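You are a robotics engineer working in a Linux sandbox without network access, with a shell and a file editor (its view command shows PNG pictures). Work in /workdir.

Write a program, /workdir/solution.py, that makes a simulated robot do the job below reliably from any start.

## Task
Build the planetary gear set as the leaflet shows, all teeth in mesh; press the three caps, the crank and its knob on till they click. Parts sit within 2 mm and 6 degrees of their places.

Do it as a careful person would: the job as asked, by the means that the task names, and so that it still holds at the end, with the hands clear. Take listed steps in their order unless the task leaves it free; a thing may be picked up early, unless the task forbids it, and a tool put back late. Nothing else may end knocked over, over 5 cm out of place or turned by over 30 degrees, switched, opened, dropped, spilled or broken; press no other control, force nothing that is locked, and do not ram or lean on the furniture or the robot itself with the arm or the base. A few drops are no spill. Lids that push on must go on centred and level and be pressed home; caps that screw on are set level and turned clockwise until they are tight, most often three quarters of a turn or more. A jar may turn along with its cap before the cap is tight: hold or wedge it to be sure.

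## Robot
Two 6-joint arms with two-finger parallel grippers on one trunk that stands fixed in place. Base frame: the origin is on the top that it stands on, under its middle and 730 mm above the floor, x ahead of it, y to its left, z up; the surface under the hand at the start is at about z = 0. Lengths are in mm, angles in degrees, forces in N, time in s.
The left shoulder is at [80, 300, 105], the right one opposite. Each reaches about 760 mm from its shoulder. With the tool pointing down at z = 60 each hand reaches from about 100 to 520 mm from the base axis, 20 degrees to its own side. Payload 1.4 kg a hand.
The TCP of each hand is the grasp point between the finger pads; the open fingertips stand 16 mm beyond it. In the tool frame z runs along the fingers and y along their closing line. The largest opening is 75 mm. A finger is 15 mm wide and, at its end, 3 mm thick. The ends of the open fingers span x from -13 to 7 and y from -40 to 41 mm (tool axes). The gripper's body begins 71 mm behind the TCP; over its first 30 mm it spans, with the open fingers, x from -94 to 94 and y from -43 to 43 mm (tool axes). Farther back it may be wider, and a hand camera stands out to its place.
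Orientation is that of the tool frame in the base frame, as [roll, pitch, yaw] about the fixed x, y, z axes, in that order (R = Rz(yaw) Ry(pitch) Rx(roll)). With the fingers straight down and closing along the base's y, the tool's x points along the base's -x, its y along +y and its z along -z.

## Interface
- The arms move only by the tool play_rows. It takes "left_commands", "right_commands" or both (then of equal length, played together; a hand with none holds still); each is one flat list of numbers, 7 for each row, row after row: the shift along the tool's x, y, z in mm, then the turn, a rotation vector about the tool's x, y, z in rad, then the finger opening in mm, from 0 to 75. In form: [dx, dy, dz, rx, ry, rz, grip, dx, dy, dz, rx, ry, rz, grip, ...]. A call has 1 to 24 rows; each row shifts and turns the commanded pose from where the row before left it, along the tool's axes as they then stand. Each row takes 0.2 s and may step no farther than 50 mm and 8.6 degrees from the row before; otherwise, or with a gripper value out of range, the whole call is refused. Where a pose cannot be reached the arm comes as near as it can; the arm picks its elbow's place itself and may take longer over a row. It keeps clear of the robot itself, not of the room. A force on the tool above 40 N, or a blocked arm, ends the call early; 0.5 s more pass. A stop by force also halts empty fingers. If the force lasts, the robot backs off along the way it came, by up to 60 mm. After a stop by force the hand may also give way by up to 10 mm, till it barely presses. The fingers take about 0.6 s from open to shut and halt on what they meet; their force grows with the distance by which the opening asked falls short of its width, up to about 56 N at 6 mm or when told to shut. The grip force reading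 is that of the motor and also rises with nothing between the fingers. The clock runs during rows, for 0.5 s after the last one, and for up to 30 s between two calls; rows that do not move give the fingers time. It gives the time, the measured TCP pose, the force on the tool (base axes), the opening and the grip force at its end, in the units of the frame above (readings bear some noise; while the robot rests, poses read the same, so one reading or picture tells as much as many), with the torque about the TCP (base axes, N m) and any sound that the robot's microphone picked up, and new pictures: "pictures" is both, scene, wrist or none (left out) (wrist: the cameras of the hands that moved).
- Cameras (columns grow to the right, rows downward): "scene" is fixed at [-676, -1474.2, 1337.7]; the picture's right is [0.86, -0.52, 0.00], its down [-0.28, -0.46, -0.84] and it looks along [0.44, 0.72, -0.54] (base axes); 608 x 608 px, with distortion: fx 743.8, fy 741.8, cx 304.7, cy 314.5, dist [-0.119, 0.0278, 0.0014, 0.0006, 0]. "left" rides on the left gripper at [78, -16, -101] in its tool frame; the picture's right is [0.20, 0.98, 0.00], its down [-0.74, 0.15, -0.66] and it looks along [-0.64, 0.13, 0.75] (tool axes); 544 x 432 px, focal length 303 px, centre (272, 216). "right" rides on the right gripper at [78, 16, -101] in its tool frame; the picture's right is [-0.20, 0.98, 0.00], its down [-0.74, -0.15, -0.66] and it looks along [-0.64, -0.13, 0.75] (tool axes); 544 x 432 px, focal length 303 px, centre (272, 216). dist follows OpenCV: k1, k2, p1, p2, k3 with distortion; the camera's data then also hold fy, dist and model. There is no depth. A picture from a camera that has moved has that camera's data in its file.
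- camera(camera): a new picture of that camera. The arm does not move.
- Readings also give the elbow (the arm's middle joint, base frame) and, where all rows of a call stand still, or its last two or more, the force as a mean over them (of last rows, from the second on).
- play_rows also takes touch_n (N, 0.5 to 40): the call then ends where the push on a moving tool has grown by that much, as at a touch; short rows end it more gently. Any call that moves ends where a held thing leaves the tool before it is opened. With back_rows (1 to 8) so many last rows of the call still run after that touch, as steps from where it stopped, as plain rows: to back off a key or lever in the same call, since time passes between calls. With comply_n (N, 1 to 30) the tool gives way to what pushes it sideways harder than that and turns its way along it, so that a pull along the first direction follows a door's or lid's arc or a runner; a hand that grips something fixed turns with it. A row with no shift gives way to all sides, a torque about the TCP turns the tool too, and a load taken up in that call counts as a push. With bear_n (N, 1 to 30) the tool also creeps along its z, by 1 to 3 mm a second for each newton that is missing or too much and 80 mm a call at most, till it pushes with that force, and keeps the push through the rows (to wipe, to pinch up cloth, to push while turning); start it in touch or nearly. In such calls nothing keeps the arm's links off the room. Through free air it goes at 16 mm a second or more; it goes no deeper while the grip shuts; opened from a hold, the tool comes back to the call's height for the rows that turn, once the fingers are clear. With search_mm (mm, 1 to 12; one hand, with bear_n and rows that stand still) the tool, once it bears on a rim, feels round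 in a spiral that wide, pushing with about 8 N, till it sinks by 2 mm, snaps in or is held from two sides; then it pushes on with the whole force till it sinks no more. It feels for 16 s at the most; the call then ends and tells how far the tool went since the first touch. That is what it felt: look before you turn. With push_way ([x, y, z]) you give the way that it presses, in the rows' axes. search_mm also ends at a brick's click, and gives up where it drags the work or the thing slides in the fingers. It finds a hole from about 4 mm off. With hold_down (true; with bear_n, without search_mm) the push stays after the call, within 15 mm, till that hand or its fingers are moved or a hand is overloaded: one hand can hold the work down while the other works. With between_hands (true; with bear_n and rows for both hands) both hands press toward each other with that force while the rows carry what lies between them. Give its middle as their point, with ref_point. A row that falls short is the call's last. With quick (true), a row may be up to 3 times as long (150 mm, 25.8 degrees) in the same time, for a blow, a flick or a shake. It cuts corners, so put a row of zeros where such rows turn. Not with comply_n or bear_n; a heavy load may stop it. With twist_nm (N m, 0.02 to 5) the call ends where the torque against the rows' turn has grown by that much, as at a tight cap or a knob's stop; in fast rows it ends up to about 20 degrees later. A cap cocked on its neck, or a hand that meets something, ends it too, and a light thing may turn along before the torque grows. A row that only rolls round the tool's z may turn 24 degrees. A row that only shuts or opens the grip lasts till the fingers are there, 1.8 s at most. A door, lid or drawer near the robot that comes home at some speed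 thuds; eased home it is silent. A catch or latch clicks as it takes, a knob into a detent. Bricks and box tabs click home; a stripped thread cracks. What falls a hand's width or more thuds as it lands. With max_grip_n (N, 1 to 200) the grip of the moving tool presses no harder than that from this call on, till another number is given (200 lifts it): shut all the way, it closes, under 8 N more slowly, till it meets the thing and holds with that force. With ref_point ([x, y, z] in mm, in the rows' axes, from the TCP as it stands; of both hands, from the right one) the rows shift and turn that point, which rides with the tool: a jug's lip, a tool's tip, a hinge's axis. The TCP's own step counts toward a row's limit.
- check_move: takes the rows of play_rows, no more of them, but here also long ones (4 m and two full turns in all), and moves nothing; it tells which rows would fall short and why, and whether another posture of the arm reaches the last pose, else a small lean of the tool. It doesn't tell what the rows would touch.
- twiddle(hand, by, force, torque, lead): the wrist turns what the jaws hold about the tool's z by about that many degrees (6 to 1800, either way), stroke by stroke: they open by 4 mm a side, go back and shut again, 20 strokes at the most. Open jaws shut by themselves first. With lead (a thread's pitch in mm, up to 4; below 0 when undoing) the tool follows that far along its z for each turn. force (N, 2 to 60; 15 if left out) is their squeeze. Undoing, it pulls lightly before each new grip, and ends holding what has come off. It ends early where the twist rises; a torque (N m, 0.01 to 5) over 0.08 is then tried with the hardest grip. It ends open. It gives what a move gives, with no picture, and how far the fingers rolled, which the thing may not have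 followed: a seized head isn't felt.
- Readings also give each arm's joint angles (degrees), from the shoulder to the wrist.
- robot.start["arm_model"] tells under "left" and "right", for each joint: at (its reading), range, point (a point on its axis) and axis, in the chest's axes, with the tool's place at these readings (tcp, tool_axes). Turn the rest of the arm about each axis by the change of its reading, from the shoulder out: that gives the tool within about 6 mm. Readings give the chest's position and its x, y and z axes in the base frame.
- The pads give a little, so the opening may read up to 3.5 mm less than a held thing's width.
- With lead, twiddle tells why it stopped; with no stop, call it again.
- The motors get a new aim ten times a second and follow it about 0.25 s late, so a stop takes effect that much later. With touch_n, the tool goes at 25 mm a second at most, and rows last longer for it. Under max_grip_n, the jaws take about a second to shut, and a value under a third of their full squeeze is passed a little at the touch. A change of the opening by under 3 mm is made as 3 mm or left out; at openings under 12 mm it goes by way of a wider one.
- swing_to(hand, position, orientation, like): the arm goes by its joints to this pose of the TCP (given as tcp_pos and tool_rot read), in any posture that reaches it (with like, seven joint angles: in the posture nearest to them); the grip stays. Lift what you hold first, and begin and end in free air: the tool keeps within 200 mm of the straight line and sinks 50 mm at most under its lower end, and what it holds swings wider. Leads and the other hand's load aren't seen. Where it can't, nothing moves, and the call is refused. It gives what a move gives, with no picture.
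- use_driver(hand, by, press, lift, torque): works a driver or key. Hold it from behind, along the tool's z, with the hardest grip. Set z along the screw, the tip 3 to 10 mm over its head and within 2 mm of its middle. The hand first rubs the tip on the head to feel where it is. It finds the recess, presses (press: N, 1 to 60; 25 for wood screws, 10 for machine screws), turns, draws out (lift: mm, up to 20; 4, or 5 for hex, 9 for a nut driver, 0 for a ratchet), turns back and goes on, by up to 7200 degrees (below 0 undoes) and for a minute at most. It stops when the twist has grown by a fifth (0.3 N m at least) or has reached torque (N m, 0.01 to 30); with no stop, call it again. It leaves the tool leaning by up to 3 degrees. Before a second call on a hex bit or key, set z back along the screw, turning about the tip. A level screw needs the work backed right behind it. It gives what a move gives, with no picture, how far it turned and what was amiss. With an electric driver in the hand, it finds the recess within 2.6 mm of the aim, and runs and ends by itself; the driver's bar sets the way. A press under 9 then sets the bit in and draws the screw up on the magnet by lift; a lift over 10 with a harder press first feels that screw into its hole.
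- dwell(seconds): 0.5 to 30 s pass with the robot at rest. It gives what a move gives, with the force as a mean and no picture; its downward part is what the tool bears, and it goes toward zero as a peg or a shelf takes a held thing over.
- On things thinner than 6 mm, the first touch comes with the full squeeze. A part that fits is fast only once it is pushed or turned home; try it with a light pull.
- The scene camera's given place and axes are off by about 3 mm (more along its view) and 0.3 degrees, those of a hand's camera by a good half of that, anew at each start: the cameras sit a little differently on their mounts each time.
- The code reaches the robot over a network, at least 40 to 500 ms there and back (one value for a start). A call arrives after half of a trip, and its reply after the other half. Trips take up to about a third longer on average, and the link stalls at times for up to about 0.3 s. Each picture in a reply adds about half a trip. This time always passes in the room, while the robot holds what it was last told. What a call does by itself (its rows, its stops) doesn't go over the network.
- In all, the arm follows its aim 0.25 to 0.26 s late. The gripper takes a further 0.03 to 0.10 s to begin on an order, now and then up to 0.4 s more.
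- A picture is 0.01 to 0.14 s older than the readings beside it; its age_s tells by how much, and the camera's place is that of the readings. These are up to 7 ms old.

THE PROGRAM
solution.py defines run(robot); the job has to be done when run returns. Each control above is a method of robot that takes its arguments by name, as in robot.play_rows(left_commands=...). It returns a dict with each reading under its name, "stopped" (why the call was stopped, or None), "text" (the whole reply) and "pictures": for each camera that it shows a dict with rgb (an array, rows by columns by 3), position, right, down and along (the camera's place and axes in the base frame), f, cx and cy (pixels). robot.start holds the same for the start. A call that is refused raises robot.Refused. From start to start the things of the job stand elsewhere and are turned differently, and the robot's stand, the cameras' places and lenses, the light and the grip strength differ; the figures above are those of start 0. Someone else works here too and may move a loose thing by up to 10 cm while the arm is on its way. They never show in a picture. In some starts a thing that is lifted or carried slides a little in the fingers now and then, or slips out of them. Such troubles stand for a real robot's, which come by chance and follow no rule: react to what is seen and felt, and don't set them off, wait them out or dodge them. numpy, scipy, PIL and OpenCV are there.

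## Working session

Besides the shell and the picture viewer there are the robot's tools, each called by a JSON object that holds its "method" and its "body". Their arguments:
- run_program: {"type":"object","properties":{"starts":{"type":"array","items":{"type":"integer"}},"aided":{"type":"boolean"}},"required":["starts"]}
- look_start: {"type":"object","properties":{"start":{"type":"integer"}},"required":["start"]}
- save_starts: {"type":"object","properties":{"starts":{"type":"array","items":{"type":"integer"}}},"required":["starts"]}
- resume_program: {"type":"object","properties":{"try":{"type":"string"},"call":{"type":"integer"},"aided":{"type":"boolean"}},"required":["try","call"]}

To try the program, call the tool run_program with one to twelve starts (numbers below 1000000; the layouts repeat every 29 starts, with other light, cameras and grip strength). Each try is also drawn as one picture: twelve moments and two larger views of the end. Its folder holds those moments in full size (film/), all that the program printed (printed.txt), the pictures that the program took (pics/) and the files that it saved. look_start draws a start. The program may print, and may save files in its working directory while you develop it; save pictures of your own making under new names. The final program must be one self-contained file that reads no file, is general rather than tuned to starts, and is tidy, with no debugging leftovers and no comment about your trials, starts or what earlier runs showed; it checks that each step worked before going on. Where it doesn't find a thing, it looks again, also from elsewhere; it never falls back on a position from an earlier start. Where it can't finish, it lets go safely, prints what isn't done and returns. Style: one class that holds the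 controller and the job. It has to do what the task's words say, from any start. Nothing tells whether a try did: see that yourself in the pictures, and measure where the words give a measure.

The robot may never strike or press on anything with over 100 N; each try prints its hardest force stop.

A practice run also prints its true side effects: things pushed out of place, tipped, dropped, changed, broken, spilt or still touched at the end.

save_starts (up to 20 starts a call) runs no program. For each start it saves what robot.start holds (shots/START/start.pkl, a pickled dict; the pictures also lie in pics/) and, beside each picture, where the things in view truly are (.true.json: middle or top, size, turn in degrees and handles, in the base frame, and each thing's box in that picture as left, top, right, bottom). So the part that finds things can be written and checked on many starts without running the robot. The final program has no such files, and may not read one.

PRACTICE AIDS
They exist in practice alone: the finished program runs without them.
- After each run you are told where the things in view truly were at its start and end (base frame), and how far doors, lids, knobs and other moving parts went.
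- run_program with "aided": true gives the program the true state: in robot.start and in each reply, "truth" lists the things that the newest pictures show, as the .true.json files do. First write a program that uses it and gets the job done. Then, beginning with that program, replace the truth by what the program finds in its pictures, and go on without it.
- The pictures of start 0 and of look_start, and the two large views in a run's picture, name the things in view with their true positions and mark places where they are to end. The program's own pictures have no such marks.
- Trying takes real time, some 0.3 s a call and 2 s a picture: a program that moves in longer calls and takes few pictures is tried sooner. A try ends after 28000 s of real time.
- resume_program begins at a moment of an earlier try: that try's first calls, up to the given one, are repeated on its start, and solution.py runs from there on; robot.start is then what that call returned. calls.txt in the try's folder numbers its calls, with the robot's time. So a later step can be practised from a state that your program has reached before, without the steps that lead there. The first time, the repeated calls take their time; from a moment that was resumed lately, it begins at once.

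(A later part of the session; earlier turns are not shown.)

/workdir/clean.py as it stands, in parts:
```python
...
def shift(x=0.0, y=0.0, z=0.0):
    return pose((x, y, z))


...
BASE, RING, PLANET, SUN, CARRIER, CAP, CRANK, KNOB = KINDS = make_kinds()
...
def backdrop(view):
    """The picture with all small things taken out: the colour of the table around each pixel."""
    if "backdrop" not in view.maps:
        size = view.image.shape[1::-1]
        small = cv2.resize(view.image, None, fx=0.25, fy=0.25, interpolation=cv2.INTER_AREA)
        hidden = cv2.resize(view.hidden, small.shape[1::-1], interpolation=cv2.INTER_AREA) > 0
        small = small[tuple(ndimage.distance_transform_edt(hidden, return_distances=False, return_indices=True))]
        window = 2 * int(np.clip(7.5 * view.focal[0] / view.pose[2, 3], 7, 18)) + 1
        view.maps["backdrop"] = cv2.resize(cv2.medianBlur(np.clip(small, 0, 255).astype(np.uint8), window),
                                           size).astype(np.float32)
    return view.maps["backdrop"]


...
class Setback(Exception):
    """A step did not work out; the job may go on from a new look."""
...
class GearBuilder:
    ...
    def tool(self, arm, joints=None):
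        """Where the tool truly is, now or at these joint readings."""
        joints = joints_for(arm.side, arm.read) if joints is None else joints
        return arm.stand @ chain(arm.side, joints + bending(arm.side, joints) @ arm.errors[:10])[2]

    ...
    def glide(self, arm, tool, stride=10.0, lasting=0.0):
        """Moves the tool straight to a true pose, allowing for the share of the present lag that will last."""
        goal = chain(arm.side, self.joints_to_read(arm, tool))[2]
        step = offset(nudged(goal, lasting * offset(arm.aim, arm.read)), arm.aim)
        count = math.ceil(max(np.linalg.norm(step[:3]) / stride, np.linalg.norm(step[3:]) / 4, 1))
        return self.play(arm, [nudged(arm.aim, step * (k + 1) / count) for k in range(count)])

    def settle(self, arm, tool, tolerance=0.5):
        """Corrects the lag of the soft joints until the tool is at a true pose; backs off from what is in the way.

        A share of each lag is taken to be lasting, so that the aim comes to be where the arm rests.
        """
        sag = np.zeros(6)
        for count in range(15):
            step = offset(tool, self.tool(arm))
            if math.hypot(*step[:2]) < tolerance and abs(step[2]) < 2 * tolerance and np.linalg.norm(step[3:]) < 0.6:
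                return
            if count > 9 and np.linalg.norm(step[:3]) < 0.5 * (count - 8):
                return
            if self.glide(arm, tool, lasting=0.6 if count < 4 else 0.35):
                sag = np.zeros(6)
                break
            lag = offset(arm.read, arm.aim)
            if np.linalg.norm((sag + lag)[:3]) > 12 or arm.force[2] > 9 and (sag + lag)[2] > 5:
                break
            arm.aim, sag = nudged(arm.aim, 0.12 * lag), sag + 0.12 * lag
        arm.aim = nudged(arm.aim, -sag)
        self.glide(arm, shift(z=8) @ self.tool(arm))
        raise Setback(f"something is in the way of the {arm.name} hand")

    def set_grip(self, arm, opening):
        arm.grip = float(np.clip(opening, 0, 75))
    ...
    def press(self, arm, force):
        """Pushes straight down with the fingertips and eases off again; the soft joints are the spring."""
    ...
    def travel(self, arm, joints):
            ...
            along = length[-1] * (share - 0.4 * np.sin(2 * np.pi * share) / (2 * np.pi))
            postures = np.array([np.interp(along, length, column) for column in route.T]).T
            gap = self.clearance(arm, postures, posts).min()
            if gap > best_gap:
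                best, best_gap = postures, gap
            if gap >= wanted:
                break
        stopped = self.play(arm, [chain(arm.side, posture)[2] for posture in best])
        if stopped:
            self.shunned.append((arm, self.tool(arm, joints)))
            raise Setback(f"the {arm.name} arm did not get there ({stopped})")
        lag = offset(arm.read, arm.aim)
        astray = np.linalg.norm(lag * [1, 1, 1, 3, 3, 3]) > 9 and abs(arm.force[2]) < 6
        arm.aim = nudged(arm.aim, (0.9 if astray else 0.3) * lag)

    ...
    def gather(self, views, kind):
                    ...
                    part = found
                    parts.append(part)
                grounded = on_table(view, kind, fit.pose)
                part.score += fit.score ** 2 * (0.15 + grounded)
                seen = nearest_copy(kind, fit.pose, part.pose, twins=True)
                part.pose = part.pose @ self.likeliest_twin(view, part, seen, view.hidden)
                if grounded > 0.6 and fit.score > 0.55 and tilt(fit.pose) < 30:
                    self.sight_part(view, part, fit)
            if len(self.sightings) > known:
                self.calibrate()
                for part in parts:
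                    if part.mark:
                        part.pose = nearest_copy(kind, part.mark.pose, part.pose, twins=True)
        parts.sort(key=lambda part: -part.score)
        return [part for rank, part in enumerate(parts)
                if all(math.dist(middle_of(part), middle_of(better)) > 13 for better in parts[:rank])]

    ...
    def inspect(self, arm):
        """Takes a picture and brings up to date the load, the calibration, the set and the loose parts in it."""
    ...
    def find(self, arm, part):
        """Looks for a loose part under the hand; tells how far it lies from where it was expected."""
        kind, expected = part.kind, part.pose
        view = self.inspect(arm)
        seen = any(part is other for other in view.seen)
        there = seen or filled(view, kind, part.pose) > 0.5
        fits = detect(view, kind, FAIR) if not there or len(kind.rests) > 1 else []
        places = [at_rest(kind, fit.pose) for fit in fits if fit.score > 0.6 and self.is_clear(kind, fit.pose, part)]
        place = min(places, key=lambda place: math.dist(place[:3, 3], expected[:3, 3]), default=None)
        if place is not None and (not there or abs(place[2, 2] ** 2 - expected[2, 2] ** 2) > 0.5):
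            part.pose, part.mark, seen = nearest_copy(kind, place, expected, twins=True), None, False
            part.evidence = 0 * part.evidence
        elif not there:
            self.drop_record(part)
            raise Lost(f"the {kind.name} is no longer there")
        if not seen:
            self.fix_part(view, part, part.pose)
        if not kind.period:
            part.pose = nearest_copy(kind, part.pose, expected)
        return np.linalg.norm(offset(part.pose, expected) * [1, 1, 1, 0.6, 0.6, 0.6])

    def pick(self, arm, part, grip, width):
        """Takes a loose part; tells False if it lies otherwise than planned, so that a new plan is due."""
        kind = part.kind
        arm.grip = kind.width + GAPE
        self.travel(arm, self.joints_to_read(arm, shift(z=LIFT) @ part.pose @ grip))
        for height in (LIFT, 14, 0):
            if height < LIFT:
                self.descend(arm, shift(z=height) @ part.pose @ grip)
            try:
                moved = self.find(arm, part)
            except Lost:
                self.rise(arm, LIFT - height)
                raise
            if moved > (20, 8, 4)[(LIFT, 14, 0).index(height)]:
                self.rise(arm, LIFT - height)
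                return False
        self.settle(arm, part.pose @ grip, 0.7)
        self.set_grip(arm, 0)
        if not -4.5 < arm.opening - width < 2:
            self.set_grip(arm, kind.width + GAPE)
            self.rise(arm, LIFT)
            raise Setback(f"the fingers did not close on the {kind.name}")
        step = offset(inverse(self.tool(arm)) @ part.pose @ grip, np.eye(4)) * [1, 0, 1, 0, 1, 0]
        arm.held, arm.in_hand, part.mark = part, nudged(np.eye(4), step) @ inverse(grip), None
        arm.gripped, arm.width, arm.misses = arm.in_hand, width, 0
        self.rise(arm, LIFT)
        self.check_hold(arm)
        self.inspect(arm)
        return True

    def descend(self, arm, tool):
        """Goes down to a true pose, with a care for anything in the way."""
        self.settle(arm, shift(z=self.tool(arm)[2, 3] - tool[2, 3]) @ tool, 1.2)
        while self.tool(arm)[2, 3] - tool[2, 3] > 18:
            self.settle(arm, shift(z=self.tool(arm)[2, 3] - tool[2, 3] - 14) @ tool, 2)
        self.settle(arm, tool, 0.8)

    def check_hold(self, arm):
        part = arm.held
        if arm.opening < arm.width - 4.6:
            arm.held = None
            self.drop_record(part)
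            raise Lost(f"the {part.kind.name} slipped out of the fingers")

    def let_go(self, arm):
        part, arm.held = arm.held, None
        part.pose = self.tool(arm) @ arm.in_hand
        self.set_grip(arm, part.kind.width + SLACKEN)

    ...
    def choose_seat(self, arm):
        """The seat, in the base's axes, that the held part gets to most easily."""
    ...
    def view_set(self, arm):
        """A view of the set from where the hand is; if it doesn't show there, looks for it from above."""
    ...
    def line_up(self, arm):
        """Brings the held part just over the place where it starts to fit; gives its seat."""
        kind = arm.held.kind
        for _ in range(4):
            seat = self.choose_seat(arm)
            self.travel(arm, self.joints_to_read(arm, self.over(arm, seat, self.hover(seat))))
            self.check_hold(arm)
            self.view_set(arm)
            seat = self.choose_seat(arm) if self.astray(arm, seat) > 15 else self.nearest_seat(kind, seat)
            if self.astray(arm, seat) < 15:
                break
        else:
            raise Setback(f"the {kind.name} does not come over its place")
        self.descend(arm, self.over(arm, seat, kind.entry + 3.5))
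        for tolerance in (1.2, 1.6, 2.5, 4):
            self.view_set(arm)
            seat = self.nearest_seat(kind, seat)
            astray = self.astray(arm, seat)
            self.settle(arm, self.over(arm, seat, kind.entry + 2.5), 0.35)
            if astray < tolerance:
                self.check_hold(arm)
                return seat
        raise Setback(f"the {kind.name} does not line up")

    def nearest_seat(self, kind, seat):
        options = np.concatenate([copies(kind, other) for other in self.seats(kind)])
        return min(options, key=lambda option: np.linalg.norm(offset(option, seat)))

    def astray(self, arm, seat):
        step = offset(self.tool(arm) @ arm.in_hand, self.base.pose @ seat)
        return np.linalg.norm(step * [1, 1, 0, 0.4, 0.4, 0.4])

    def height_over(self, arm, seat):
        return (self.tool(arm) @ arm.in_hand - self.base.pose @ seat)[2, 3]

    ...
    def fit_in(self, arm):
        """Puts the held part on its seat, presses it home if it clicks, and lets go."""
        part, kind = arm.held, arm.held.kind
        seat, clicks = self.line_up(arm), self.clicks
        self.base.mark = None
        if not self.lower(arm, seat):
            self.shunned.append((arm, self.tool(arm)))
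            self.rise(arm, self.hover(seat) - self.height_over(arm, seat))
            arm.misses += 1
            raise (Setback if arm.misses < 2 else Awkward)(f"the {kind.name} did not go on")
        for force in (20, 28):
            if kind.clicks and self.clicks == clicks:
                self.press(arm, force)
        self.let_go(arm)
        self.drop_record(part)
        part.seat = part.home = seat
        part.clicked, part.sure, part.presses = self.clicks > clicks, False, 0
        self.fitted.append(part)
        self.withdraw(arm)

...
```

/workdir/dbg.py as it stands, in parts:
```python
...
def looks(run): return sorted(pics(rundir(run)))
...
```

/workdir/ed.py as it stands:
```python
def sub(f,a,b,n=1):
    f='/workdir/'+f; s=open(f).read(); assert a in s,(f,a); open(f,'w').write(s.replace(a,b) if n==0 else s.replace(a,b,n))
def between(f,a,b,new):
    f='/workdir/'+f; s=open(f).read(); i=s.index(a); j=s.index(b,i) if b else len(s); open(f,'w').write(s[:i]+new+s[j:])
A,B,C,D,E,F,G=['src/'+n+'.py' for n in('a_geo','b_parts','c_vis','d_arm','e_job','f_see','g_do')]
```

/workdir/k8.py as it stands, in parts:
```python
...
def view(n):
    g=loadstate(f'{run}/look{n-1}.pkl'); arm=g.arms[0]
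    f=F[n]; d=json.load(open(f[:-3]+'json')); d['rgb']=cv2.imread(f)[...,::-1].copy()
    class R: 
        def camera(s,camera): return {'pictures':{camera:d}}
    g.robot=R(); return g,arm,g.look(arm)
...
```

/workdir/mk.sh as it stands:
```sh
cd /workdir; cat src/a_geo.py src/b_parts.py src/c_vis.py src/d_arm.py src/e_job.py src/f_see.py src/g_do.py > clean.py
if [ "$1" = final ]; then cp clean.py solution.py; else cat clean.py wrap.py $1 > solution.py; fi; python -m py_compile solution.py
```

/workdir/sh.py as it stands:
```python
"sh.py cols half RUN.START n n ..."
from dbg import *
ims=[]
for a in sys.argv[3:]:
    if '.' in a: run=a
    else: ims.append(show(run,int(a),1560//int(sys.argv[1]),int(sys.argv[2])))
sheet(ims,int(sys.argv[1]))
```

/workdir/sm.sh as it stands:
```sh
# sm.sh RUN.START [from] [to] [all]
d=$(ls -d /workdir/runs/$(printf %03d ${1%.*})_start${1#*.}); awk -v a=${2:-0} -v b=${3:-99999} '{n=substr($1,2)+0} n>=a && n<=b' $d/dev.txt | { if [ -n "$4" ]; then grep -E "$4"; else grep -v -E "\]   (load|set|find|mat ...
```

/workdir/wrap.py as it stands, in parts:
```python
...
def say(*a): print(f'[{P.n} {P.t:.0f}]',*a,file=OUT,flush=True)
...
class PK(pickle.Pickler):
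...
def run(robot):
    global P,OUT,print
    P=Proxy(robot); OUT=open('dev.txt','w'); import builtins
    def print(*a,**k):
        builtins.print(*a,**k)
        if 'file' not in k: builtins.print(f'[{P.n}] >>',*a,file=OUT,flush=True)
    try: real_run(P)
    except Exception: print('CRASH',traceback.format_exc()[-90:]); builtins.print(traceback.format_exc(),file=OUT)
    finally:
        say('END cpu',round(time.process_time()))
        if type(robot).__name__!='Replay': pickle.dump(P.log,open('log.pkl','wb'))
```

```bash
cd /workdir && cat > e7.py <<'E'
exec(open('ed.py').read())
sub(E,'''        self.glide(arm, shift(z=8) @ self.tool(arm))
        raise Setback(f"something''','''        self.glide(arm, shift(z=8) @ self.tool(arm))
        self.check_hold(arm)
        self.shunned.append((arm, tool))
        raise Setback(f"something''')
sub(E,'''        if stopped:
            self.shunned''','''        self.check_hold(arm)
        if stopped:
            self.shunned''')
sub(G,'''        part = arm.held
        if arm.opening < arm.width - 4.6:''','''        part = arm.held
        if part and arm.opening < arm.width - 4.6:''')
sub(G,'''        self.check_hold(arm)
        self.inspect(arm)
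        self.descend(arm, shift(z=3) @ tool)''','''        self.inspect(arm)
        self.descend(arm, shift(z=3) @ tool)''')
sub(G,'''            self.check_hold(arm)
            self.view_set(arm)
            seat = self.choose''','''            self.view_set(arm)
            seat = self.choose''')
sub(G,'''                self.press(arm, force)
        self.let_go(arm)
''','''                self.press(arm, force)
        for _ in range(3):
            if kind is PLANET and self.height_over(arm, seat) < kind.release - 0.7:  # or the fingers jam in the ring
                self.glide(arm, shift(z=kind.release + 0.5 - self.height_over(arm, seat)) @ self.tool(arm), 2.5)
        self.let_go(arm)
''')
# memory
sub(C,'''        view.maps["backdrop"] = cv2.resize(cv2.medianBlur(np.clip(small, 0, 255).astype(np.uint8), window),
                                           size).astype(np.float32)
    return view.maps["backdrop"]''','''        view.maps["backdrop"] = cv2.resize(cv2.medianBlur(np.clip(small, 0, 255).astype(np.uint8), window), size)
    return view.maps["backdrop"].astype(np.float32)''')
sub(F,'''            if len(self.sightings) > known:
''','''            view.maps = {name: view.maps[name] for name in ("backdrop", "mat", "wood") if name in view.maps}
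            if len(self.sightings) > known:
''')
sub('wrap.py',"say('END cpu',round(time.process_time()))","import resource; say('END cpu',round(time.process_time()),'rss',resource.getrusage(0).ru_maxrss//1024)")
E
python e7.py && sh mk.sh && cat sv.py | head -30; tail -qn1 runs/029*/dev.txt; grep -h -A12 "PLAN planet" runs/029_start2[2-5]/dev.txt | grep lowered | awk '{printf "%s ",$4}'
```

```text
"sv.py RUN.START[:call] ...: replay a survey, list scores against truth"
import dbg,sys
from dbg import *
from lay import truth
NAMES={'gear base':BASE,'ring gear':RING,'planet gear':PLANET,'sun gear':SUN,'planet carrier':CARRIER,'pin cap':CAP,'crank arm':CRANK,'crank knob':KNOB}
def replay(a,verbose=True):
    run,*n=a.split(':'); r=rundir(run); T=[t for t in truth(int(run.split('.')[1])) if t['name'] in NAMES]
    dbg.OUT=open('/dev/null','w'); out=[]
    rp=Replay(r,0); rp.start=dict(rp.log[0]); rp.start['pictures']={h:json.load(open(f'{r}/pics/000_{h}.json')) for h in SIDES}
    dbg.P=Proxy(rp); g=G(dbg.P); keep={}
    og=G.gather
    def gather(views,kind):
        keep['views']=views
        parts=og(g,views,kind); s=kind.name.split()[-1]+':'
        for i,p in enumerate(parts[:sum(k is kind for k in STEPS+[BASE])+1]):
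            d=min([math.dist(middle_of(p)[:2],t['centre'][:2]) for t in T if NAMES[t['name']] is kind]+[999])
            s+=' %.1f'%p.score+('' if d<25 else '?(%.0f,%.0f)'%tuple(middle_of(p)[:2]))
        out.append(s); return parts
    if len([n for n in rp.files if n<=37])<18: dbg.OUTLOOKS=OUTLOOKS[:7]
    g.confirm=lambda p:0
    g.gather=gather; g.survey()
    if verbose: print(a,' | '.join(out),flush=True)
    return g,keep['views']
if __name__=='__main__':
    for a in sys.argv[1:]: replay(a)
[612 808] END cpu 77
[746 1238] END cpu 93
[1901 2449] END cpu 97
[661 1078] END cpu 84
[673 878] END cpu 82
[648 910] END cpu 83
[763 1133] END cpu 88
```

```bash
cd /workdir && /usr/bin/time -v python sv.py 29.25 2>&1 | grep -E "29.25|Maximum res|Elapsed"; python - <<'E'
import resource,runpy,sys
sys.argv=['sv.py','29.25']
import numpy,cv2,scipy.ndimage,scipy.spatial.transform
print(resource.getrusage(0).ru_maxrss//1024)
sys.path.insert(0,'.')
runpy.run_path('sv.py',run_name='__main__')
print(resource.getrusage(0).ru_maxrss//1024)
E
grep -h -A30 "PLAN planet" runs/029_start2[2-8]/dev.txt | grep -B1 "SEAT planet" | head -3; for r in 22 23 25 26 27 28; do sh sm.sh 29.$r | grep -B1 "SEAT" | grep lowered | sed -n 2,4p | awk '{printf "%s ",$4}'; done
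```

```text
77
29.25 base: 7.8 | gear: 2.9 0.0?(614,87) | carrier: 1.7 0.3?(291,-325) | gear: 2.7 | crank: 3.0 0.3?(283,-289) | gear: 4.6?(261,2) 3.3 1.4 | cap: 3.1 2.9 1.8 0.4?(629,72) | knob: 1.5 0.1?(624,53)
256
[147 204]   set (358.1,9.8,0.6 h-2.9 t0.1) 0.97/93 0.87/443 0.95/153 [139.5, -134.2] 
[147 204] SEAT planet gear 0.2 False
--
7.9 7.7 7.3 7.5 3.9 8.6 7.0 5.7 7.0 5.5 5.4 4.8 7.6 8.3 8.0 5.5 5.5 6.9 
```

{"method": "run_program", "body": {"starts": [58,53,65,59,60,61]}}

```text
start 58: the program ran to its end; ended at 844 s after 608 calls; force stops 0; side effects: none; picture: runs/031_start58/film.png
truly, at the start (base frame, mm): gear base middle [166.0, 110.0, 18.0], turned -43.0 degrees; ring gear middle [448.0, 400.0, 6.0], turned 81.0 degrees; planet gear middle [404.0, 248.0, 6.0], turned -71.0 degrees; planet gear middle [329.0, -91.0, 6.0], turned -19.0 degrees; planet gear middle [464.0, 277.0, 6.0], turned -161.0 degrees; sun gear middle [507.0, -82.0, 21.0], turned 120.0 degrees; planet carrier middle [257.0, 332.0, 4.0], turned -72.0 degrees; pin cap middle [231.0, 245.0, 6.0], turned -162.0 degrees; pin cap middle [430.0, 191.0, 6.0], turned -122.0 degrees; pin cap middle [351.0, 293.0, 6.0], turned -155.0 degrees; crank arm middle [399.0, -36.0, 9.0], turned 104.0 degrees; crank knob middle [382.0, 175.0, 7.0], turned -12.0 degrees; brass sleeve middle [400.0, -275.0, 18.0], turned -82.0 degrees; vise head middle [390.0, -205.0, 23.0], turned -98.0 degrees; knurled nut middle [320.0, -300.0, 7.0], turned 90.0 degrees; vise pedestal middle [420.0, -420.0, 16.0], turned -90.0 degrees
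truly, at the end (base frame, mm): gear base middle [163.0, 108.0, 18.0], turned -43.0 degrees; ring gear middle [163.0, 107.0, 15.0], turned -161.0 degrees; planet gear middle [183.0, 130.0, 15.0], turned -86.0 degrees; planet gear middle [134.0, 114.0, 15.0], turned 96.0 degrees; planet gear middle [172.0, 79.0, 15.0], turned 35.0 degrees; sun gear middle [163.0, 108.0, 30.0], turned -12.0 degrees; planet carrier middle [168.0, 113.0, 25.0], turned -43.0 degrees; pin cap middle [172.0, 79.0, 36.0], turned 28.0 degrees; pin cap middle [134.0, 114.0, 36.0], turned -131.0 degrees; pin cap middle [184.0, 130.0, 36.0], turned 167.0 degrees; crank arm middle [167.0, 126.0, 52.0], turned 77.0 degrees; crank knob middle [172.0, 145.0, 63.0], turned 79.0 degrees; jaw shaft middle [305.0, -430.0, 24.0], turned 90.0 degrees; knurled nut middle [320.0, -300.0, 7.0], turned 90.0 degrees; vise pedestal middle [420.0, -420.0, 16.0], turned -90.0 degrees; bobbin rest middle [322.0, -618.0, 23.0], turned -93.0 degrees
Setback: the set has been moved.
The gear set is built.

start 53: the program ran to its end; ended at 868 s after 665 calls; force stops 0; side effects: none; picture: runs/031_start53/film.png
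truly, at the start (base frame, mm): gear base middle [416.0, -50.0, 18.0], turned 158.0 degrees; ring gear middle [421.0, 189.0, 6.0], turned -95.0 degrees; planet gear middle [362.0, -177.0, 6.0], turned 178.0 degrees; planet gear middle [376.0, 83.0, 6.0], turned 14.0 degrees; planet gear middle [482.0, -259.0, 6.0], turned -22.0 degrees; sun gear middle [199.0, -178.0, 21.0], turned -157.0 degrees; planet carrier middle [306.0, 120.0, 4.0], turned -94.0 degrees; pin cap middle [231.0, 186.0, 6.0], turned -103.0 degrees; pin cap middle [216.0, -240.0, 6.0], turned 55.0 degrees; pin cap middle [301.0, -181.0, 6.0], turned 108.0 degrees; crank arm middle [378.0, -280.0, 9.0], turned -85.0 degrees; crank knob middle [214.0, 110.0, 7.0], turned -59.0 degrees; vise head middle [390.0, -355.0, 23.0], turned -98.0 degrees; square stem middle [485.0, -380.0, 60.0], turned -90.0 degrees; rotary crank middle [317.0, -369.0, 12.0], turned -80.0 degrees; brass sleeve middle [400.0, -425.0, 18.0], turned -82.0 degrees
truly, at the end (base frame, mm): gear base middle [414.0, -54.0, 18.0], turned 156.0 degrees; ring gear middle [414.0, -55.0, 15.0], turned 27.0 degrees; planet gear middle [396.0, -30.0, 15.0], turned -96.0 degrees; planet gear middle [402.0, -82.0, 15.0], turned 113.0 degrees; planet gear middle [444.0, -51.0, 15.0], turned -68.0 degrees; sun gear middle [414.0, -54.0, 30.0], turned -114.0 degrees; planet carrier middle [411.0, -61.0, 25.0], turned 156.0 degrees; pin cap middle [444.0, -51.0, 36.0], turned 62.0 degrees; pin cap middle [396.0, -30.0, 36.0], turned 66.0 degrees; pin cap middle [402.0, -82.0, 36.0], turned 164.0 degrees; crank arm middle [398.0, -47.0, 52.0], turned 156.0 degrees; crank knob middle [379.0, -39.0, 63.0], turned 80.0 degrees; knurled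 nut middle [320.0, -450.0, 7.0], turned 90.0 degrees; rotary crank middle [317.0, -369.0, 12.0], turned -80.0 degrees; brass sleeve middle [400.0, -425.0, 18.0], turned -82.0 degrees; vise head middle [390.0, -355.0, 23.0], turned -98.0 degrees
The gear set is built.

start 65: the program ran to its end; ended at 1107 s after 813 calls; force stops 0; side effects: none; picture: runs/031_start65/film.png
truly, at the start (base frame, mm): gear base middle [421.0, 206.0, 18.0], turned 1.0 degrees; ring gear middle [140.0, 46.0, 6.0], turned 82.0 degrees; planet gear middle [381.0, -53.0, 6.0], turned -88.0 degrees; planet gear middle [315.0, -227.0, 6.0], turned -170.0 degrees; planet gear middle [501.0, -264.0, 6.0], turned 4.0 degrees; sun gear middle [281.0, -31.0, 21.0], turned 178.0 degrees; planet carrier middle [239.0, 266.0, 4.0], turned 114.0 degrees; pin cap middle [424.0, -76.0, 6.0], turned -95.0 degrees; pin cap middle [359.0, -253.0, 6.0], turned 12.0 degrees; pin cap middle [387.0, -6.0, 6.0], turned 163.0 degrees; crank arm middle [222.0, -269.0, 9.0], turned -153.0 degrees; crank knob middle [239.0, -136.0, 7.0], turned 89.0 degrees; square stem middle [435.0, -380.0, 60.0], turned -90.0 degrees; vise head middle [340.0, -355.0, 23.0], turned -98.0 degrees; brass sleeve middle [350.0, -425.0, 18.0], turned -82.0 degrees; rotary crank middle [267.0, -369.0, 12.0], turned -80.0 degrees
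truly, at the end (base frame, mm): gear base middle [423.0, 210.0, 18.0], turned 2.0 degrees; ring gear middle [423.0, 211.0, 15.0], turned -177.0 degrees; planet gear middle [422.0, 241.0, 15.0], turned -102.0 degrees; planet gear middle [398.0, 194.0, 15.0], turned 77.0 degrees; planet gear middle [450.0, 196.0, 15.0], turned 50.0 degrees; sun gear middle [423.0, 210.0, 30.0], turned -88.0 degrees; planet carrier middle [417.0, 206.0, 25.0], turned 121.0 degrees; pin cap middle [422.0, 240.0, 36.0], turned -78.0 degrees; pin cap middle [450.0, 196.0, 36.0], turned 100.0 degrees; pin cap middle [398.0, 195.0, 36.0], turned 148.0 degrees; crank arm middle [441.0, 211.0, 52.0], turned 2.0 degrees; crank knob middle [461.0, 212.0, 63.0], turned -88.0 degrees; knurled nut middle [270.0, -450.0, 7.0], turned 90.0 degrees; rotary crank middle [267.0, -369.0, 12.0], turned -80.0 degrees; brass sleeve middle [350.0, -425.0, 18.0], turned -82.0 degrees; vise head middle [340.0, -355.0, 23.0], turned -98.0 degrees
Setback: something is in the way of the left hand.
The gear set is built.

start 59: the program ran to its end; ended at 961 s after 606 calls; force stops 0; side effects: none; picture: runs/031_start59/film.png
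truly, at the start (base frame, mm): gear base middle [360.0, 40.0, 18.0], turned -90.0 degrees; ring gear middle [332.0, 255.0, 6.0], turned -102.0 degrees; planet gear middle [328.0, -229.0, 6.0], turned 12.0 degrees; planet gear middle [340.0, 139.0, 6.0], turned 7.0 degrees; planet gear middle [188.0, 4.0, 6.0], turned -13.0 degrees; sun gear middle [307.0, -119.0, 21.0], turned -71.0 degrees; planet carrier middle [131.0, 134.0, 4.0], turned 128.0 degrees; pin cap middle [257.0, 89.0, 6.0], turned 140.0 degrees; pin cap middle [231.0, 198.0, 6.0], turned -76.0 degrees; pin cap middle [263.0, -266.0, 6.0], turned -4.0 degrees; crank arm middle [245.0, -165.0, 9.0], turned -93.0 degrees; crank knob middle [245.0, 46.0, 7.0], turned -134.0 degrees; square stem middle [435.0, -330.0, 60.0], turned -90.0 degrees; vise head middle [340.0, -305.0, 23.0], turned -98.0 degrees; brass sleeve middle [350.0, -375.0, 18.0], turned -82.0 degrees; rotary crank middle [267.0, -319.0, 12.0], turned -80.0 degrees
truly, at the end (base frame, mm): gear base middle [361.0, 41.0, 18.0], turned -90.0 degrees; ring gear middle [360.0, 41.0, 15.0], turned -28.0 degrees; planet gear middle [345.0, 67.0, 15.0], turned 49.0 degrees; planet gear middle [391.0, 42.0, 15.0], turned -71.0 degrees; planet gear middle [346.0, 15.0, 15.0], turned 168.0 degrees; sun gear middle [361.0, 41.0, 30.0], turned 90.0 degrees; planet carrier middle [358.0, 47.0, 25.0], turned 30.0 degrees; pin cap middle [391.0, 41.0, 36.0], turned -145.0 degrees; pin cap middle [346.0, 67.0, 36.0], turned -49.0 degrees; pin cap middle [346.0, 15.0, 36.0], turned -90.0 degrees; crank arm middle [361.0, 23.0, 52.0], turned -91.0 degrees; crank knob middle [360.0, 3.0, 63.0], turned -123.0 degrees; knurled nut middle [270.0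, -400.0, 7.0], turned 90.0 degrees; jaw shaft middle [255.0, -530.0, 24.0], turned 90.0 degrees; brass sleeve middle [350.0, -375.0, 18.0], turned -82.0 degrees; rotary crank middle [267.0, -319.0, 12.0], turned -80.0 degrees
The gear set is built.

start 60: the program ran to its end; ended at 955 s after 674 calls; force stops 0; side effects: none; picture: runs/031_start60/film.png
truly, at the start (base frame, mm): gear base middle [347.0, 20.0, 18.0], turned -78.0 degrees; ring gear middle [286.0, 312.0, 6.0], turned 173.0 degrees; planet gear middle [242.0, -140.0, 6.0], turned 16.0 degrees; planet gear middle [198.0, -224.0, 6.0], turned 141.0 degrees; planet gear middle [466.0, -20.0, 6.0], turned 94.0 degrees; sun gear middle [217.0, -26.0, 21.0], turned -22.0 degrees; planet carrier middle [128.0, 89.0, 4.0], turned -49.0 degrees; pin cap middle [392.0, 188.0, 6.0], turned -83.0 degrees; pin cap middle [374.0, -168.0, 6.0], turned -97.0 degrees; pin cap middle [447.0, -265.0, 6.0], turned 141.0 degrees; crank arm middle [217.0, 76.0, 9.0], turned 88.0 degrees; crank knob middle [373.0, -257.0, 7.0], turned -93.0 degrees; square stem middle [435.0, -330.0, 60.0], turned -90.0 degrees; vise head middle [340.0, -305.0, 23.0], turned -98.0 degrees; brass sleeve middle [350.0, -375.0, 18.0], turned -82.0 degrees; rotary crank middle [267.0, -319.0, 12.0], turned -80.0 degrees
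truly, at the end (base frame, mm): gear base middle [346.0, 22.0, 18.0], turned -78.0 degrees; ring gear middle [346.0, 22.0, 15.0], turned -47.0 degrees; planet gear middle [326.0, 44.0, 15.0], turned 89.0 degrees; planet gear middle [375.0, 29.0, 15.0], turned 31.0 degrees; planet gear middle [337.0, -7.0, 15.0], turned 0.0 degrees; sun gear middle [346.0, 22.0, 30.0], turned 101.0 degrees; planet carrier middle [341.0, 27.0, 25.0], turned 43.0 degrees; pin cap middle [375.0, 28.0, 36.0], turned -59.0 degrees; pin cap middle [336.0, -6.0, 36.0], turned -103.0 degrees; pin cap middle [326.0, 45.0, 36.0], turned 35.0 degrees; crank arm middle [349.0, 4.0, 52.0], turned -79.0 degrees; crank knob middle [353.0, -15.0, 63.0], turned -162.0 degrees; knurled nut middle [270.0, -400.0, 7.0], turned 90.0 degrees; jaw shaft middle [255.0, -530.0, 24.0], turned 90.0 degrees; brass sleeve middle [350.0, -375.0, 18.0], turned -82.0 degrees; rotary crank middle [267.0, -319.0, 12.0], turned -80.0 degrees
The gear set is built.

start 61: the program ran to its end; ended at 1481 s after 857 calls; force stops 0; side effects: none; picture: runs/031_start61/film.png
truly, at the start (base frame, mm): gear base middle [401.0, 70.0, 18.0], turned -81.0 degrees; ring gear middle [433.0, 229.0, 6.0], turned -87.0 degrees; planet gear middle [333.0, -41.0, 6.0], turned -138.0 degrees; planet gear middle [398.0, -196.0, 6.0], turned 162.0 degrees; planet gear middle [335.0, -111.0, 6.0], turned -157.0 degrees; sun gear middle [185.0, -93.0, 21.0], turned 114.0 degrees; planet carrier middle [418.0, -69.0, 4.0], turned 126.0 degrees; pin cap middle [295.0, -214.0, 6.0], turned -144.0 degrees; pin cap middle [476.0, -154.0, 6.0], turned -86.0 degrees; pin cap middle [390.0, -142.0, 6.0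], turned 164.0 degrees; crank arm middle [258.0, -121.0, 9.0], turned 113.0 degrees; crank knob middle [277.0, 123.0, 7.0], turned 152.0 degrees; vise head middle [390.0, -305.0, 23.0], turned -98.0 degrees; square stem middle [485.0, -330.0, 60.0], turned -90.0 degrees; brass sleeve middle [400.0, -375.0, 18.0], turned -82.0 degrees; rotary crank middle [317.0, -319.0, 12.0], turned -80.0 degrees
truly, at the end (base frame, mm): gear base middle [398.0, 68.0, 18.0], turned -79.0 degrees; ring gear middle [399.0, 68.0, 15.0], turned -108.0 degrees; planet gear middle [389.0, 39.0, 15.0], turned 59.0 degrees; planet gear middle [428.0, 73.0, 15.0], turned -94.0 degrees; planet gear middle [378.0, 90.0, 15.0], turned -63.0 degrees; sun gear middle [398.0, 68.0, 30.0], turned -169.0 degrees; planet carrier middle [396.0, 61.0, 25.0], turned 161.0 degrees; pin cap middle [378.0, 90.0, 36.0], turned 7.0 degrees; pin cap middle [428.0, 73.0, 36.0], turned 96.0 degrees; pin cap middle [388.0, 39.0, 36.0], turned 11.0 degrees; crank arm middle [402.0, 50.0, 52.0], turned -79.0 degrees; crank knob middle [405.0, 31.0, 63.0], turned -12.0 degrees; knurled nut middle [320.0, -400.0, 7.0], turned 90.0 degrees; jaw shaft middle [305.0, -530.0, 24.0], turned 90.0 degrees; rotary crank middle [317.0, -319.0, 12.0], turned -80.0 degrees; brass sleeve middle [400.0, -375.0, 18.0], turned -82.0 degrees
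Setback: the ring gear slipped out of the fingers.
Setback: the ring gear did not go on.
Setback: the ring gear cannot be fitted as it is held.
The gear set is built.
```

```bash
cd /workdir; sh sm.sh 31.61 50 420 | grep -v wiggle | cut -c1-130 | head -60; sh sm.sh 31.65 | grep -B3 -A4 "in the way"; tail -qn1 runs/031*/dev.txt
```

```text
[54 94] SURVEY 1 sightings 94
[54 94] PLAN ring (430.3,227.8 h2.6) left (479,236,18 yaw-82 pitch-0) 
[75 158]       [] 15 z 67.8 F [-1.4, 0.4, -0.6] o 0.0 STOP
[75] >> Setback: the ring slipped out of the fingers.
[129 255] SURVEY 2 sightings 185
[129 255] PLAN ring (419.5,140.7 h7.5) left (468,153,18 yaw-77 pitch-0) 
[189 371]   lined (0.0,0.0,8.0 h90.0) (384,114,30 yaw10 pitch-5) [ 0.02 -0.72  8.87 -0.03 -0.11 -0.22]
[192 374]   lowered 3.8 [ 0.65  0.02  3.76 -0.11 -0.23 -0.11]
[194 380]   lowered 3.9 [ 0.29 -0.55  3.93 -0.23 -0.15 -0.3 ]
[196 386]   lowered 3.9 [ 0.04 -0.05  3.86 -0.11 -0.23 -0.01]
[198 391]   lowered 4.2 [-0.18 -1.28  4.23 -0.15 -0.03 -0.11]
[200 397]   lowered 4.0 [ 0.45 -0.68  4.03 -0.28 -0.36 -0.39]
[207 406]   lowered 4.0 [ 0.47 -0.6   3.96 -0.11 -0.22 -0.11]
[213 414]   lowered 4.1 [ 1.42 -0.73  4.05 -0.11 -0.23 -0.01]
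[218 421]   lowered 4.0 [ 0.89 -0.05  4.04 -0.13 -0.13  0.09]
[226 431]   lowered 3.9 [ 1.17 -0.03  3.9  -0.07 -0.42 -0.01]
[232 438]   lowered 5.5 [ 1.32  0.19  5.48 -0.15 -0.53  0.  ]
[239 448]   lowered 4.1 [ 0.26  0.22  4.07 -0.03 -0.11  0.08]
[254 465]   lowered 4.0 [ 0.64 -1.2   4.01 -0.2  -0.25  0.  ]
[258 471]   lowered 6.1 [ 0.31 -2.87  6.05 -0.42 -0.19 -0.18]
[265 480]   lowered 5.3 [ 0.53 -1.09  5.29 -0.07 -0.42 -0.31]
[275 492]   lowered 4.1 [ 0.5  -0.61  4.08 -0.09 -0.33  0.09]
[277] >> Setback: the ring did not go on.
[291] >> Setback: the ring cannot be fitted as it is held.
[291 519] PLAN ring (320.4,239.4 h0.6) left (370,243,18 yaw96 pitch-0) 
[322 570]   lined (0.0,0.0,8.0 h-40.0) (441,46,35 yaw69 pitch-0) [ 0.38  0.13  8.11  0.18 -0.17 -0.02]
[324 572]   lowered 1.0 [ 0.63  0.18  0.99 -0.26 -0.23  0.19]
[329 578] SEAT ring 0.7 False
[329 578] PLAN (328.1,-42.7 h12.2) left (327,-43,20 yaw27 pitch-0) 
[356 624]   lined (-15.0,-26.0,8.0 h-134.2) (387,39,58 yaw-109 pitch-0) [ 0.06 -0.17 31.02 -0.09  0.08  0.02]
[362 632]   lowered 7.6 [ 0.46  0.18  7.61 -0.14 -0.1  -0.08]
[367 638] SEAT 0.3 False
[367 638] PLAN (331.6,-112.7 h22.6) left (332,-113,20 yaw-172 pitch-5) 
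[411 700]   lined (-15.0,26.0,8.0 h135.3) (376,90,59 yaw-48 pitch-4) [-0.57  0.06 30.06  0.06  0.25 -0.05]
[416 707]   lowered 7.4 [-0.2  -1.16  7.36 -0.16 -0.09 -0.06]
[656 877] PLAN crank knob (253.0,-128.0,7.5 h-91.6 t90.0) right (253,-143,18 yaw88 pitch-0)  rest (288.5,-5.2,7.5 h148.4 t90.0)
[688 930] PLAN crank knob (289.4,-4.8,7.5 h147.6 t90.0) left (272,6,16 yaw-32 pitch30) 
[731 991]   train 8.0 -> error 21.8
[743] >> Setback: something is in the way of the left hand.
[773 1041]   lined (-17.1,-33.8,51.0 h-27.5) (469,185,81 yaw-115 pitch-58) [ 0.2   0.17 11.11  0.1  -0.03 -0.03]
[776 1045]   lowered 2.6 [ 0.53  0.73  2.64  0.15 -0.4   0.06]
[780 1051]   press 20 F [0.74, 1.28, 19.3] peak [-0.3 -2.2 -6.8] after [ 1.9 -2.4  0.4 -0.2  0.2 -0.1] 
[782 1056]       [] 6 z 68.4 F [1.6, -3.4, 4.4] o 13.7  heard: snap
[665 868] END cpu 101 rss 278
[608 844] END cpu 94 rss 279
[606 961] END cpu 105 rss 273
[674 955] END cpu 103 rss 276
[857 1481] END cpu 172 rss 345
[813 1107] END cpu 112 rss 278
```

```bash
cd /workdir && sh sm.sh 31.61 129 292 "load|set|find|Setback" | cut -c1-140; python - <<'E'
from dbg import *
print([n for n in looks('31.61') if 140<n<330])
E
python sh.py 3 150 31.61 186 281 319
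```

```text
[132 293]   find (420.2,140.5 h8.2) moved 0.9 
[141 304]   find (418.6,140.4 h4.2) moved 2.9 
[146 310]   find (417.0,140.0 h0.3) moved 2.9 
[152 319]   load [0. 0. 0. 0. 0. 0.] 0.08/38  
[156 330]   load [-0.24  0.23 -5.27  0.99 -5.22 -4.77] 0.90/414 SLID 
[156 330]   set (398.9,68.6,-0.2 h9.1 t0.4) 0.95/190 [] [ 1.61 -1.61]
[164 341]   set (397.6,67.9,1.6 h9.6 t0.4) 0.90/103 [] [ 1.86 -1.86]
[178 357]   set (397.7,67.6,0.1 h9.6 t0.1) 0.76/91 [] [ 2.06 -2.06]
[277] >> Setback: the ring did not go on.
[281 505]   load [ 0.01  0.01  0.04 -0.7   0.03 -0.46] 0.95/431  
[291] >> Setback: the ring cannot be fitted as it is held.
[141, 146, 152, 156, 164, 178, 281, 295, 300, 303, 307, 311, 320, 329]
```

View /workdir/v/a.png

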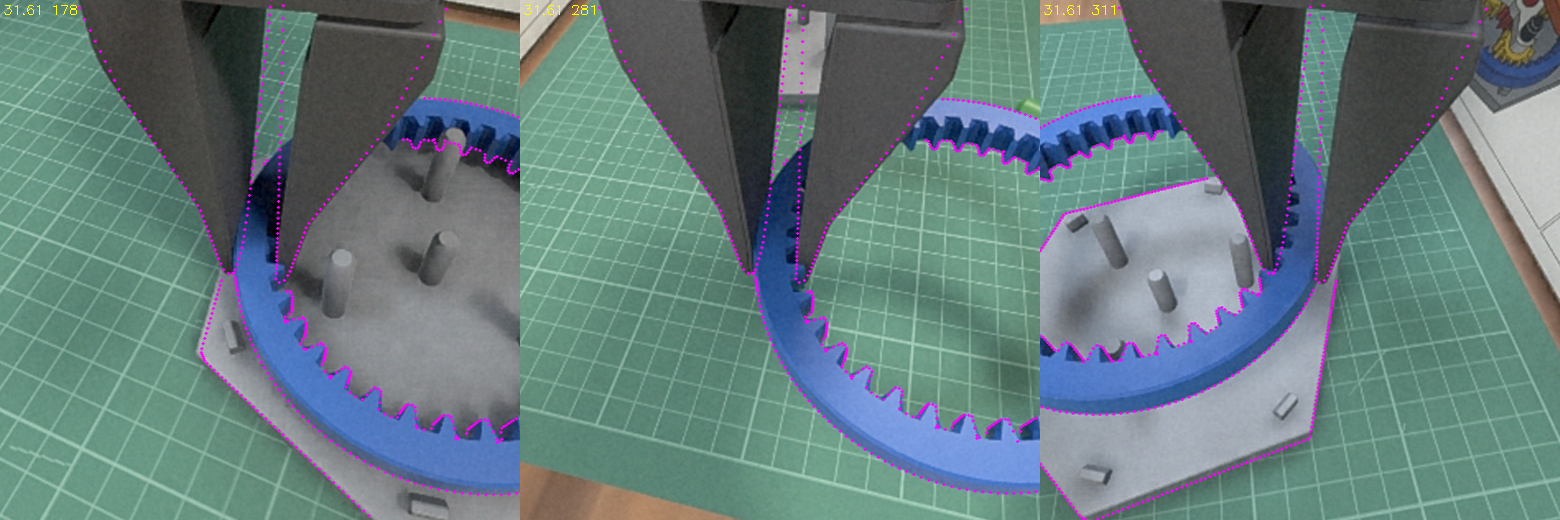

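```bash
cd /workdir && for d in runs/02[3-9]_* runs/03*; do [ -f $d/dev.txt ] && awk -v d=$d '/PLAN/{k=$4" "$5} /SLID|slipped/{print d, k, substr($0,1,110)}' $d/dev.txt; done; python - <<'E'
import pickle
for r in ('031_start61',):
    L=pickle.load(open(f'runs/{r}/log.pkl','rb'))
    for i in range(68,77):
        e=L[i]
        if e['_name']!='camera': print(i,e['_name'],len(e['_args'].get('left_commands',[]))//7,e['clock'],e['left_tcp_pos'],e['left_opening'],e['left_grip_force'],e['stopped'])
    print(L[75]['text'][:300])
E
sed -n 68,78p runs/030_start58/calls.txt | cut -c1-150
```

```text
runs/023_start10 ring gear [46 86]   load [ 0.8   0.01  0.48 -0.22  0.24 -4.85] 0.96/444 SLID 
runs/023_start10 pin cap [475 670]   load [-2.1   0.63  4.39 -0.17 -5.64 -1.49] 0.63/12 SLID 
runs/023_start11 pin cap [369 478]   load [ 3.65 -0.54 -5.19  0.14  6.72 -0.87] 0.54/15 SLID 
runs/023_start11 pin cap [400 507]   load [-4.78  0.24  5.83  0.15 -0.02  0.16] 1.00/27 SLID 
runs/023_start12 crank knob [557 736]   load [-5.2  -1.67  9.84 -0.51 25.51  0.21] 0.88/53 SLID [ 1.04 -1.04]
runs/023_start12 crank knob [674 897]   load [-3.42 -0.19  5.48  0.04 16.94 -5.39] 0.95/35 SLID [ 1.36 -1.36]
runs/023_start13 pin cap [336 583]   load [-0.65  0.27  1.69 -0.05 -5.06  0.89] 0.65/13 SLID 
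runs/023_start14 ring gear [42 84]   load [-8.99  0.41 -0.74  0.32  0.1   6.46] 0.93/438 SLID 
runs/023_start8 ring gear [42 74]   load [-9.04  0.17 -0.94 -0.31  0.42  6.31] 0.97/453 SLID 
runs/023_start9 pin cap [297 417]   load [-0.71 -0.34  1.93  0.13 -1.75 -0.35] 0.59/10 SLID 
runs/025_start11 ring gear [53 92]   load [-0.64  0.15 -0.91  0.65  0.61  3.64] 0.94/349 SLID 
runs/025_start11 pin cap [349 442]   load [ 7.02 -0.2  -7.94  0.05 -2.07 -0.29] 0.70/16 SLID 
runs/026_start19 ring gear [50 90]   load [-0.07  0.37 -0.83 -0.17  0.49 -4.81] 0.84/361 SLID 
runs/026_start19 planet gear [172 232]   load [-1.03 -0.03 -3.74  0.02  0.27  0.03] 0.95/77 SLID 
runs/029_start22 ring gear [71 110]   load [-0.53  0.11 -0.85  0.71 -0.32  5.16] 0.92/345 SLID 
runs/029_start24 ring gear [72 128]   load [-0.66  0.2  -0.52 -0.34  0.25 -4.41] 0.95/435 SLID 
runs/029_start24 planet carrier [318 460]   load [-0.2   0.12 -0.76  0.73 11.56 -0.07] 0.93/50 SLID 
runs/029_start25 ring gear [79 141]   load [-0.52 -0.   -0.79  0.52  0.21  4.69] 0.96/359 SLID 
runs/029_start27 planet gear [206 295]   load [-1.49  0.09 -3.28  0.13 -0.75  0.16] 0.99/82 SLID 
runs/030_start53 ring gear [78 116]   load [-0.24  0.1  -0.44 -0.38  0.36 -4.78] 0.95/440 SLID 
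runs/030_start58 ring gear [77] >> Setback: the ring gear slipped out of the fingers.
runs/030_start63 ring gear [131 278]   load [-0.09 -0.09 -0.77  0.04  0.03  4.18] 0.96/356 SLID 
runs/030_start64 ring gear [72 122]   load [ 0.37  0.29 -0.22 -0.1  -0.08 -4.06] 0.95/444 SLID 
runs/030_start65 ring gear [132 300]   load [-0.18  0.17  0.09 -0.09  0.05 -4.07] 0.94/435 SLID 
runs/031_start53 ring gear [73 127]   load [ 0.28  0.18 -0.35 -0.26  0.13 -5.36] 0.96/432 SLID 
runs/031_start58 ring gear [77 127]   load [-0.75  0.07 -0.55  0.45  0.08  4.38] 0.95/351 SLID 
runs/031_start60 ring gear [70 126]   load [ 0.07  0.12 -1.03  0.75  0.31  4.37] 0.93/349 SLID 
runs/031_start61 ring gear [75] >> Setback: the ring gear slipped out of the fingers.
runs/031_start61 ring gear [156 330]   load [-0.24  0.23 -5.27  0.99 -5.22 -4.77] 0.90/414 SLID 
runs/031_start61 ring gear [307 546]   load [-0.28  0.11 -0.13  0.44  0.11  3.98] 0.96/354 SLID 
68 dwell 0 146.4 [479.8, 236.7, 17.4] 27.2 0.0 None
70 play_rows 1 148.5 [480.0, 236.8, 17.5] 27.2 0.1 None
71 play_rows 1 149.8 [480.5, 236.5, 18.1] 12.2 56.0 None
72 play_rows 6 151.9 [480.4, 236.8, 58.4] 12.2 56.4 None
73 dwell 0 153.3 [480.4, 236.8, 58.3] 12.2 55.7 None
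75 play_rows 15 157.8 [448.0, 139.0, 67.8] 0.0 40.5 stopped in row 11 (left hand): the held thing left the tool; the commanded pose is now the measured one
76 play_rows 14 161.7 [359.0, 325.4, 157.6] 74.9 0.0 None
clock: 157.8
left_tcp_pos: [448.0, 139.0, 67.8]
left_tool_rot: [-179.6, 0.8, 125.3]
left_wrist_force: [-1.4, 0.4, -0.6]
left_moment: [-0.01, 0.0, 0.0]
left_opening: 0.0
left_grip_force: 40.5
left_joint angles: [25.2, 44.2, 0.0, 56.4, 79.0, 89.3, -29.5]
left_elbow: [244.9, 213.0, 294.1]
right_tcp_possed: can't read runs/030_start58/calls.txt: No such file or directory
```

```bash
cd /workdir && cat > e7.py <<'E'
exec(open('ed.py').read())
sub(G,'''            seat = self.choose_seat(arm) if self.astray(arm, seat) > 15 else self.nearest_seat(kind, seat)
''','''            easiest = self.choose_seat(arm)
            seat = easiest if self.astray(arm, seat) > 15 else self.nearest_seat(kind, seat)
''')
E
python e7.py && sh mk.sh && (setsid nohup sh -c 'for i in $(seq 60); do free -m | sed -n 2p; uptime; sleep 30; done' > mem.txt 2>&1 &)
```

```text
(no output)
```

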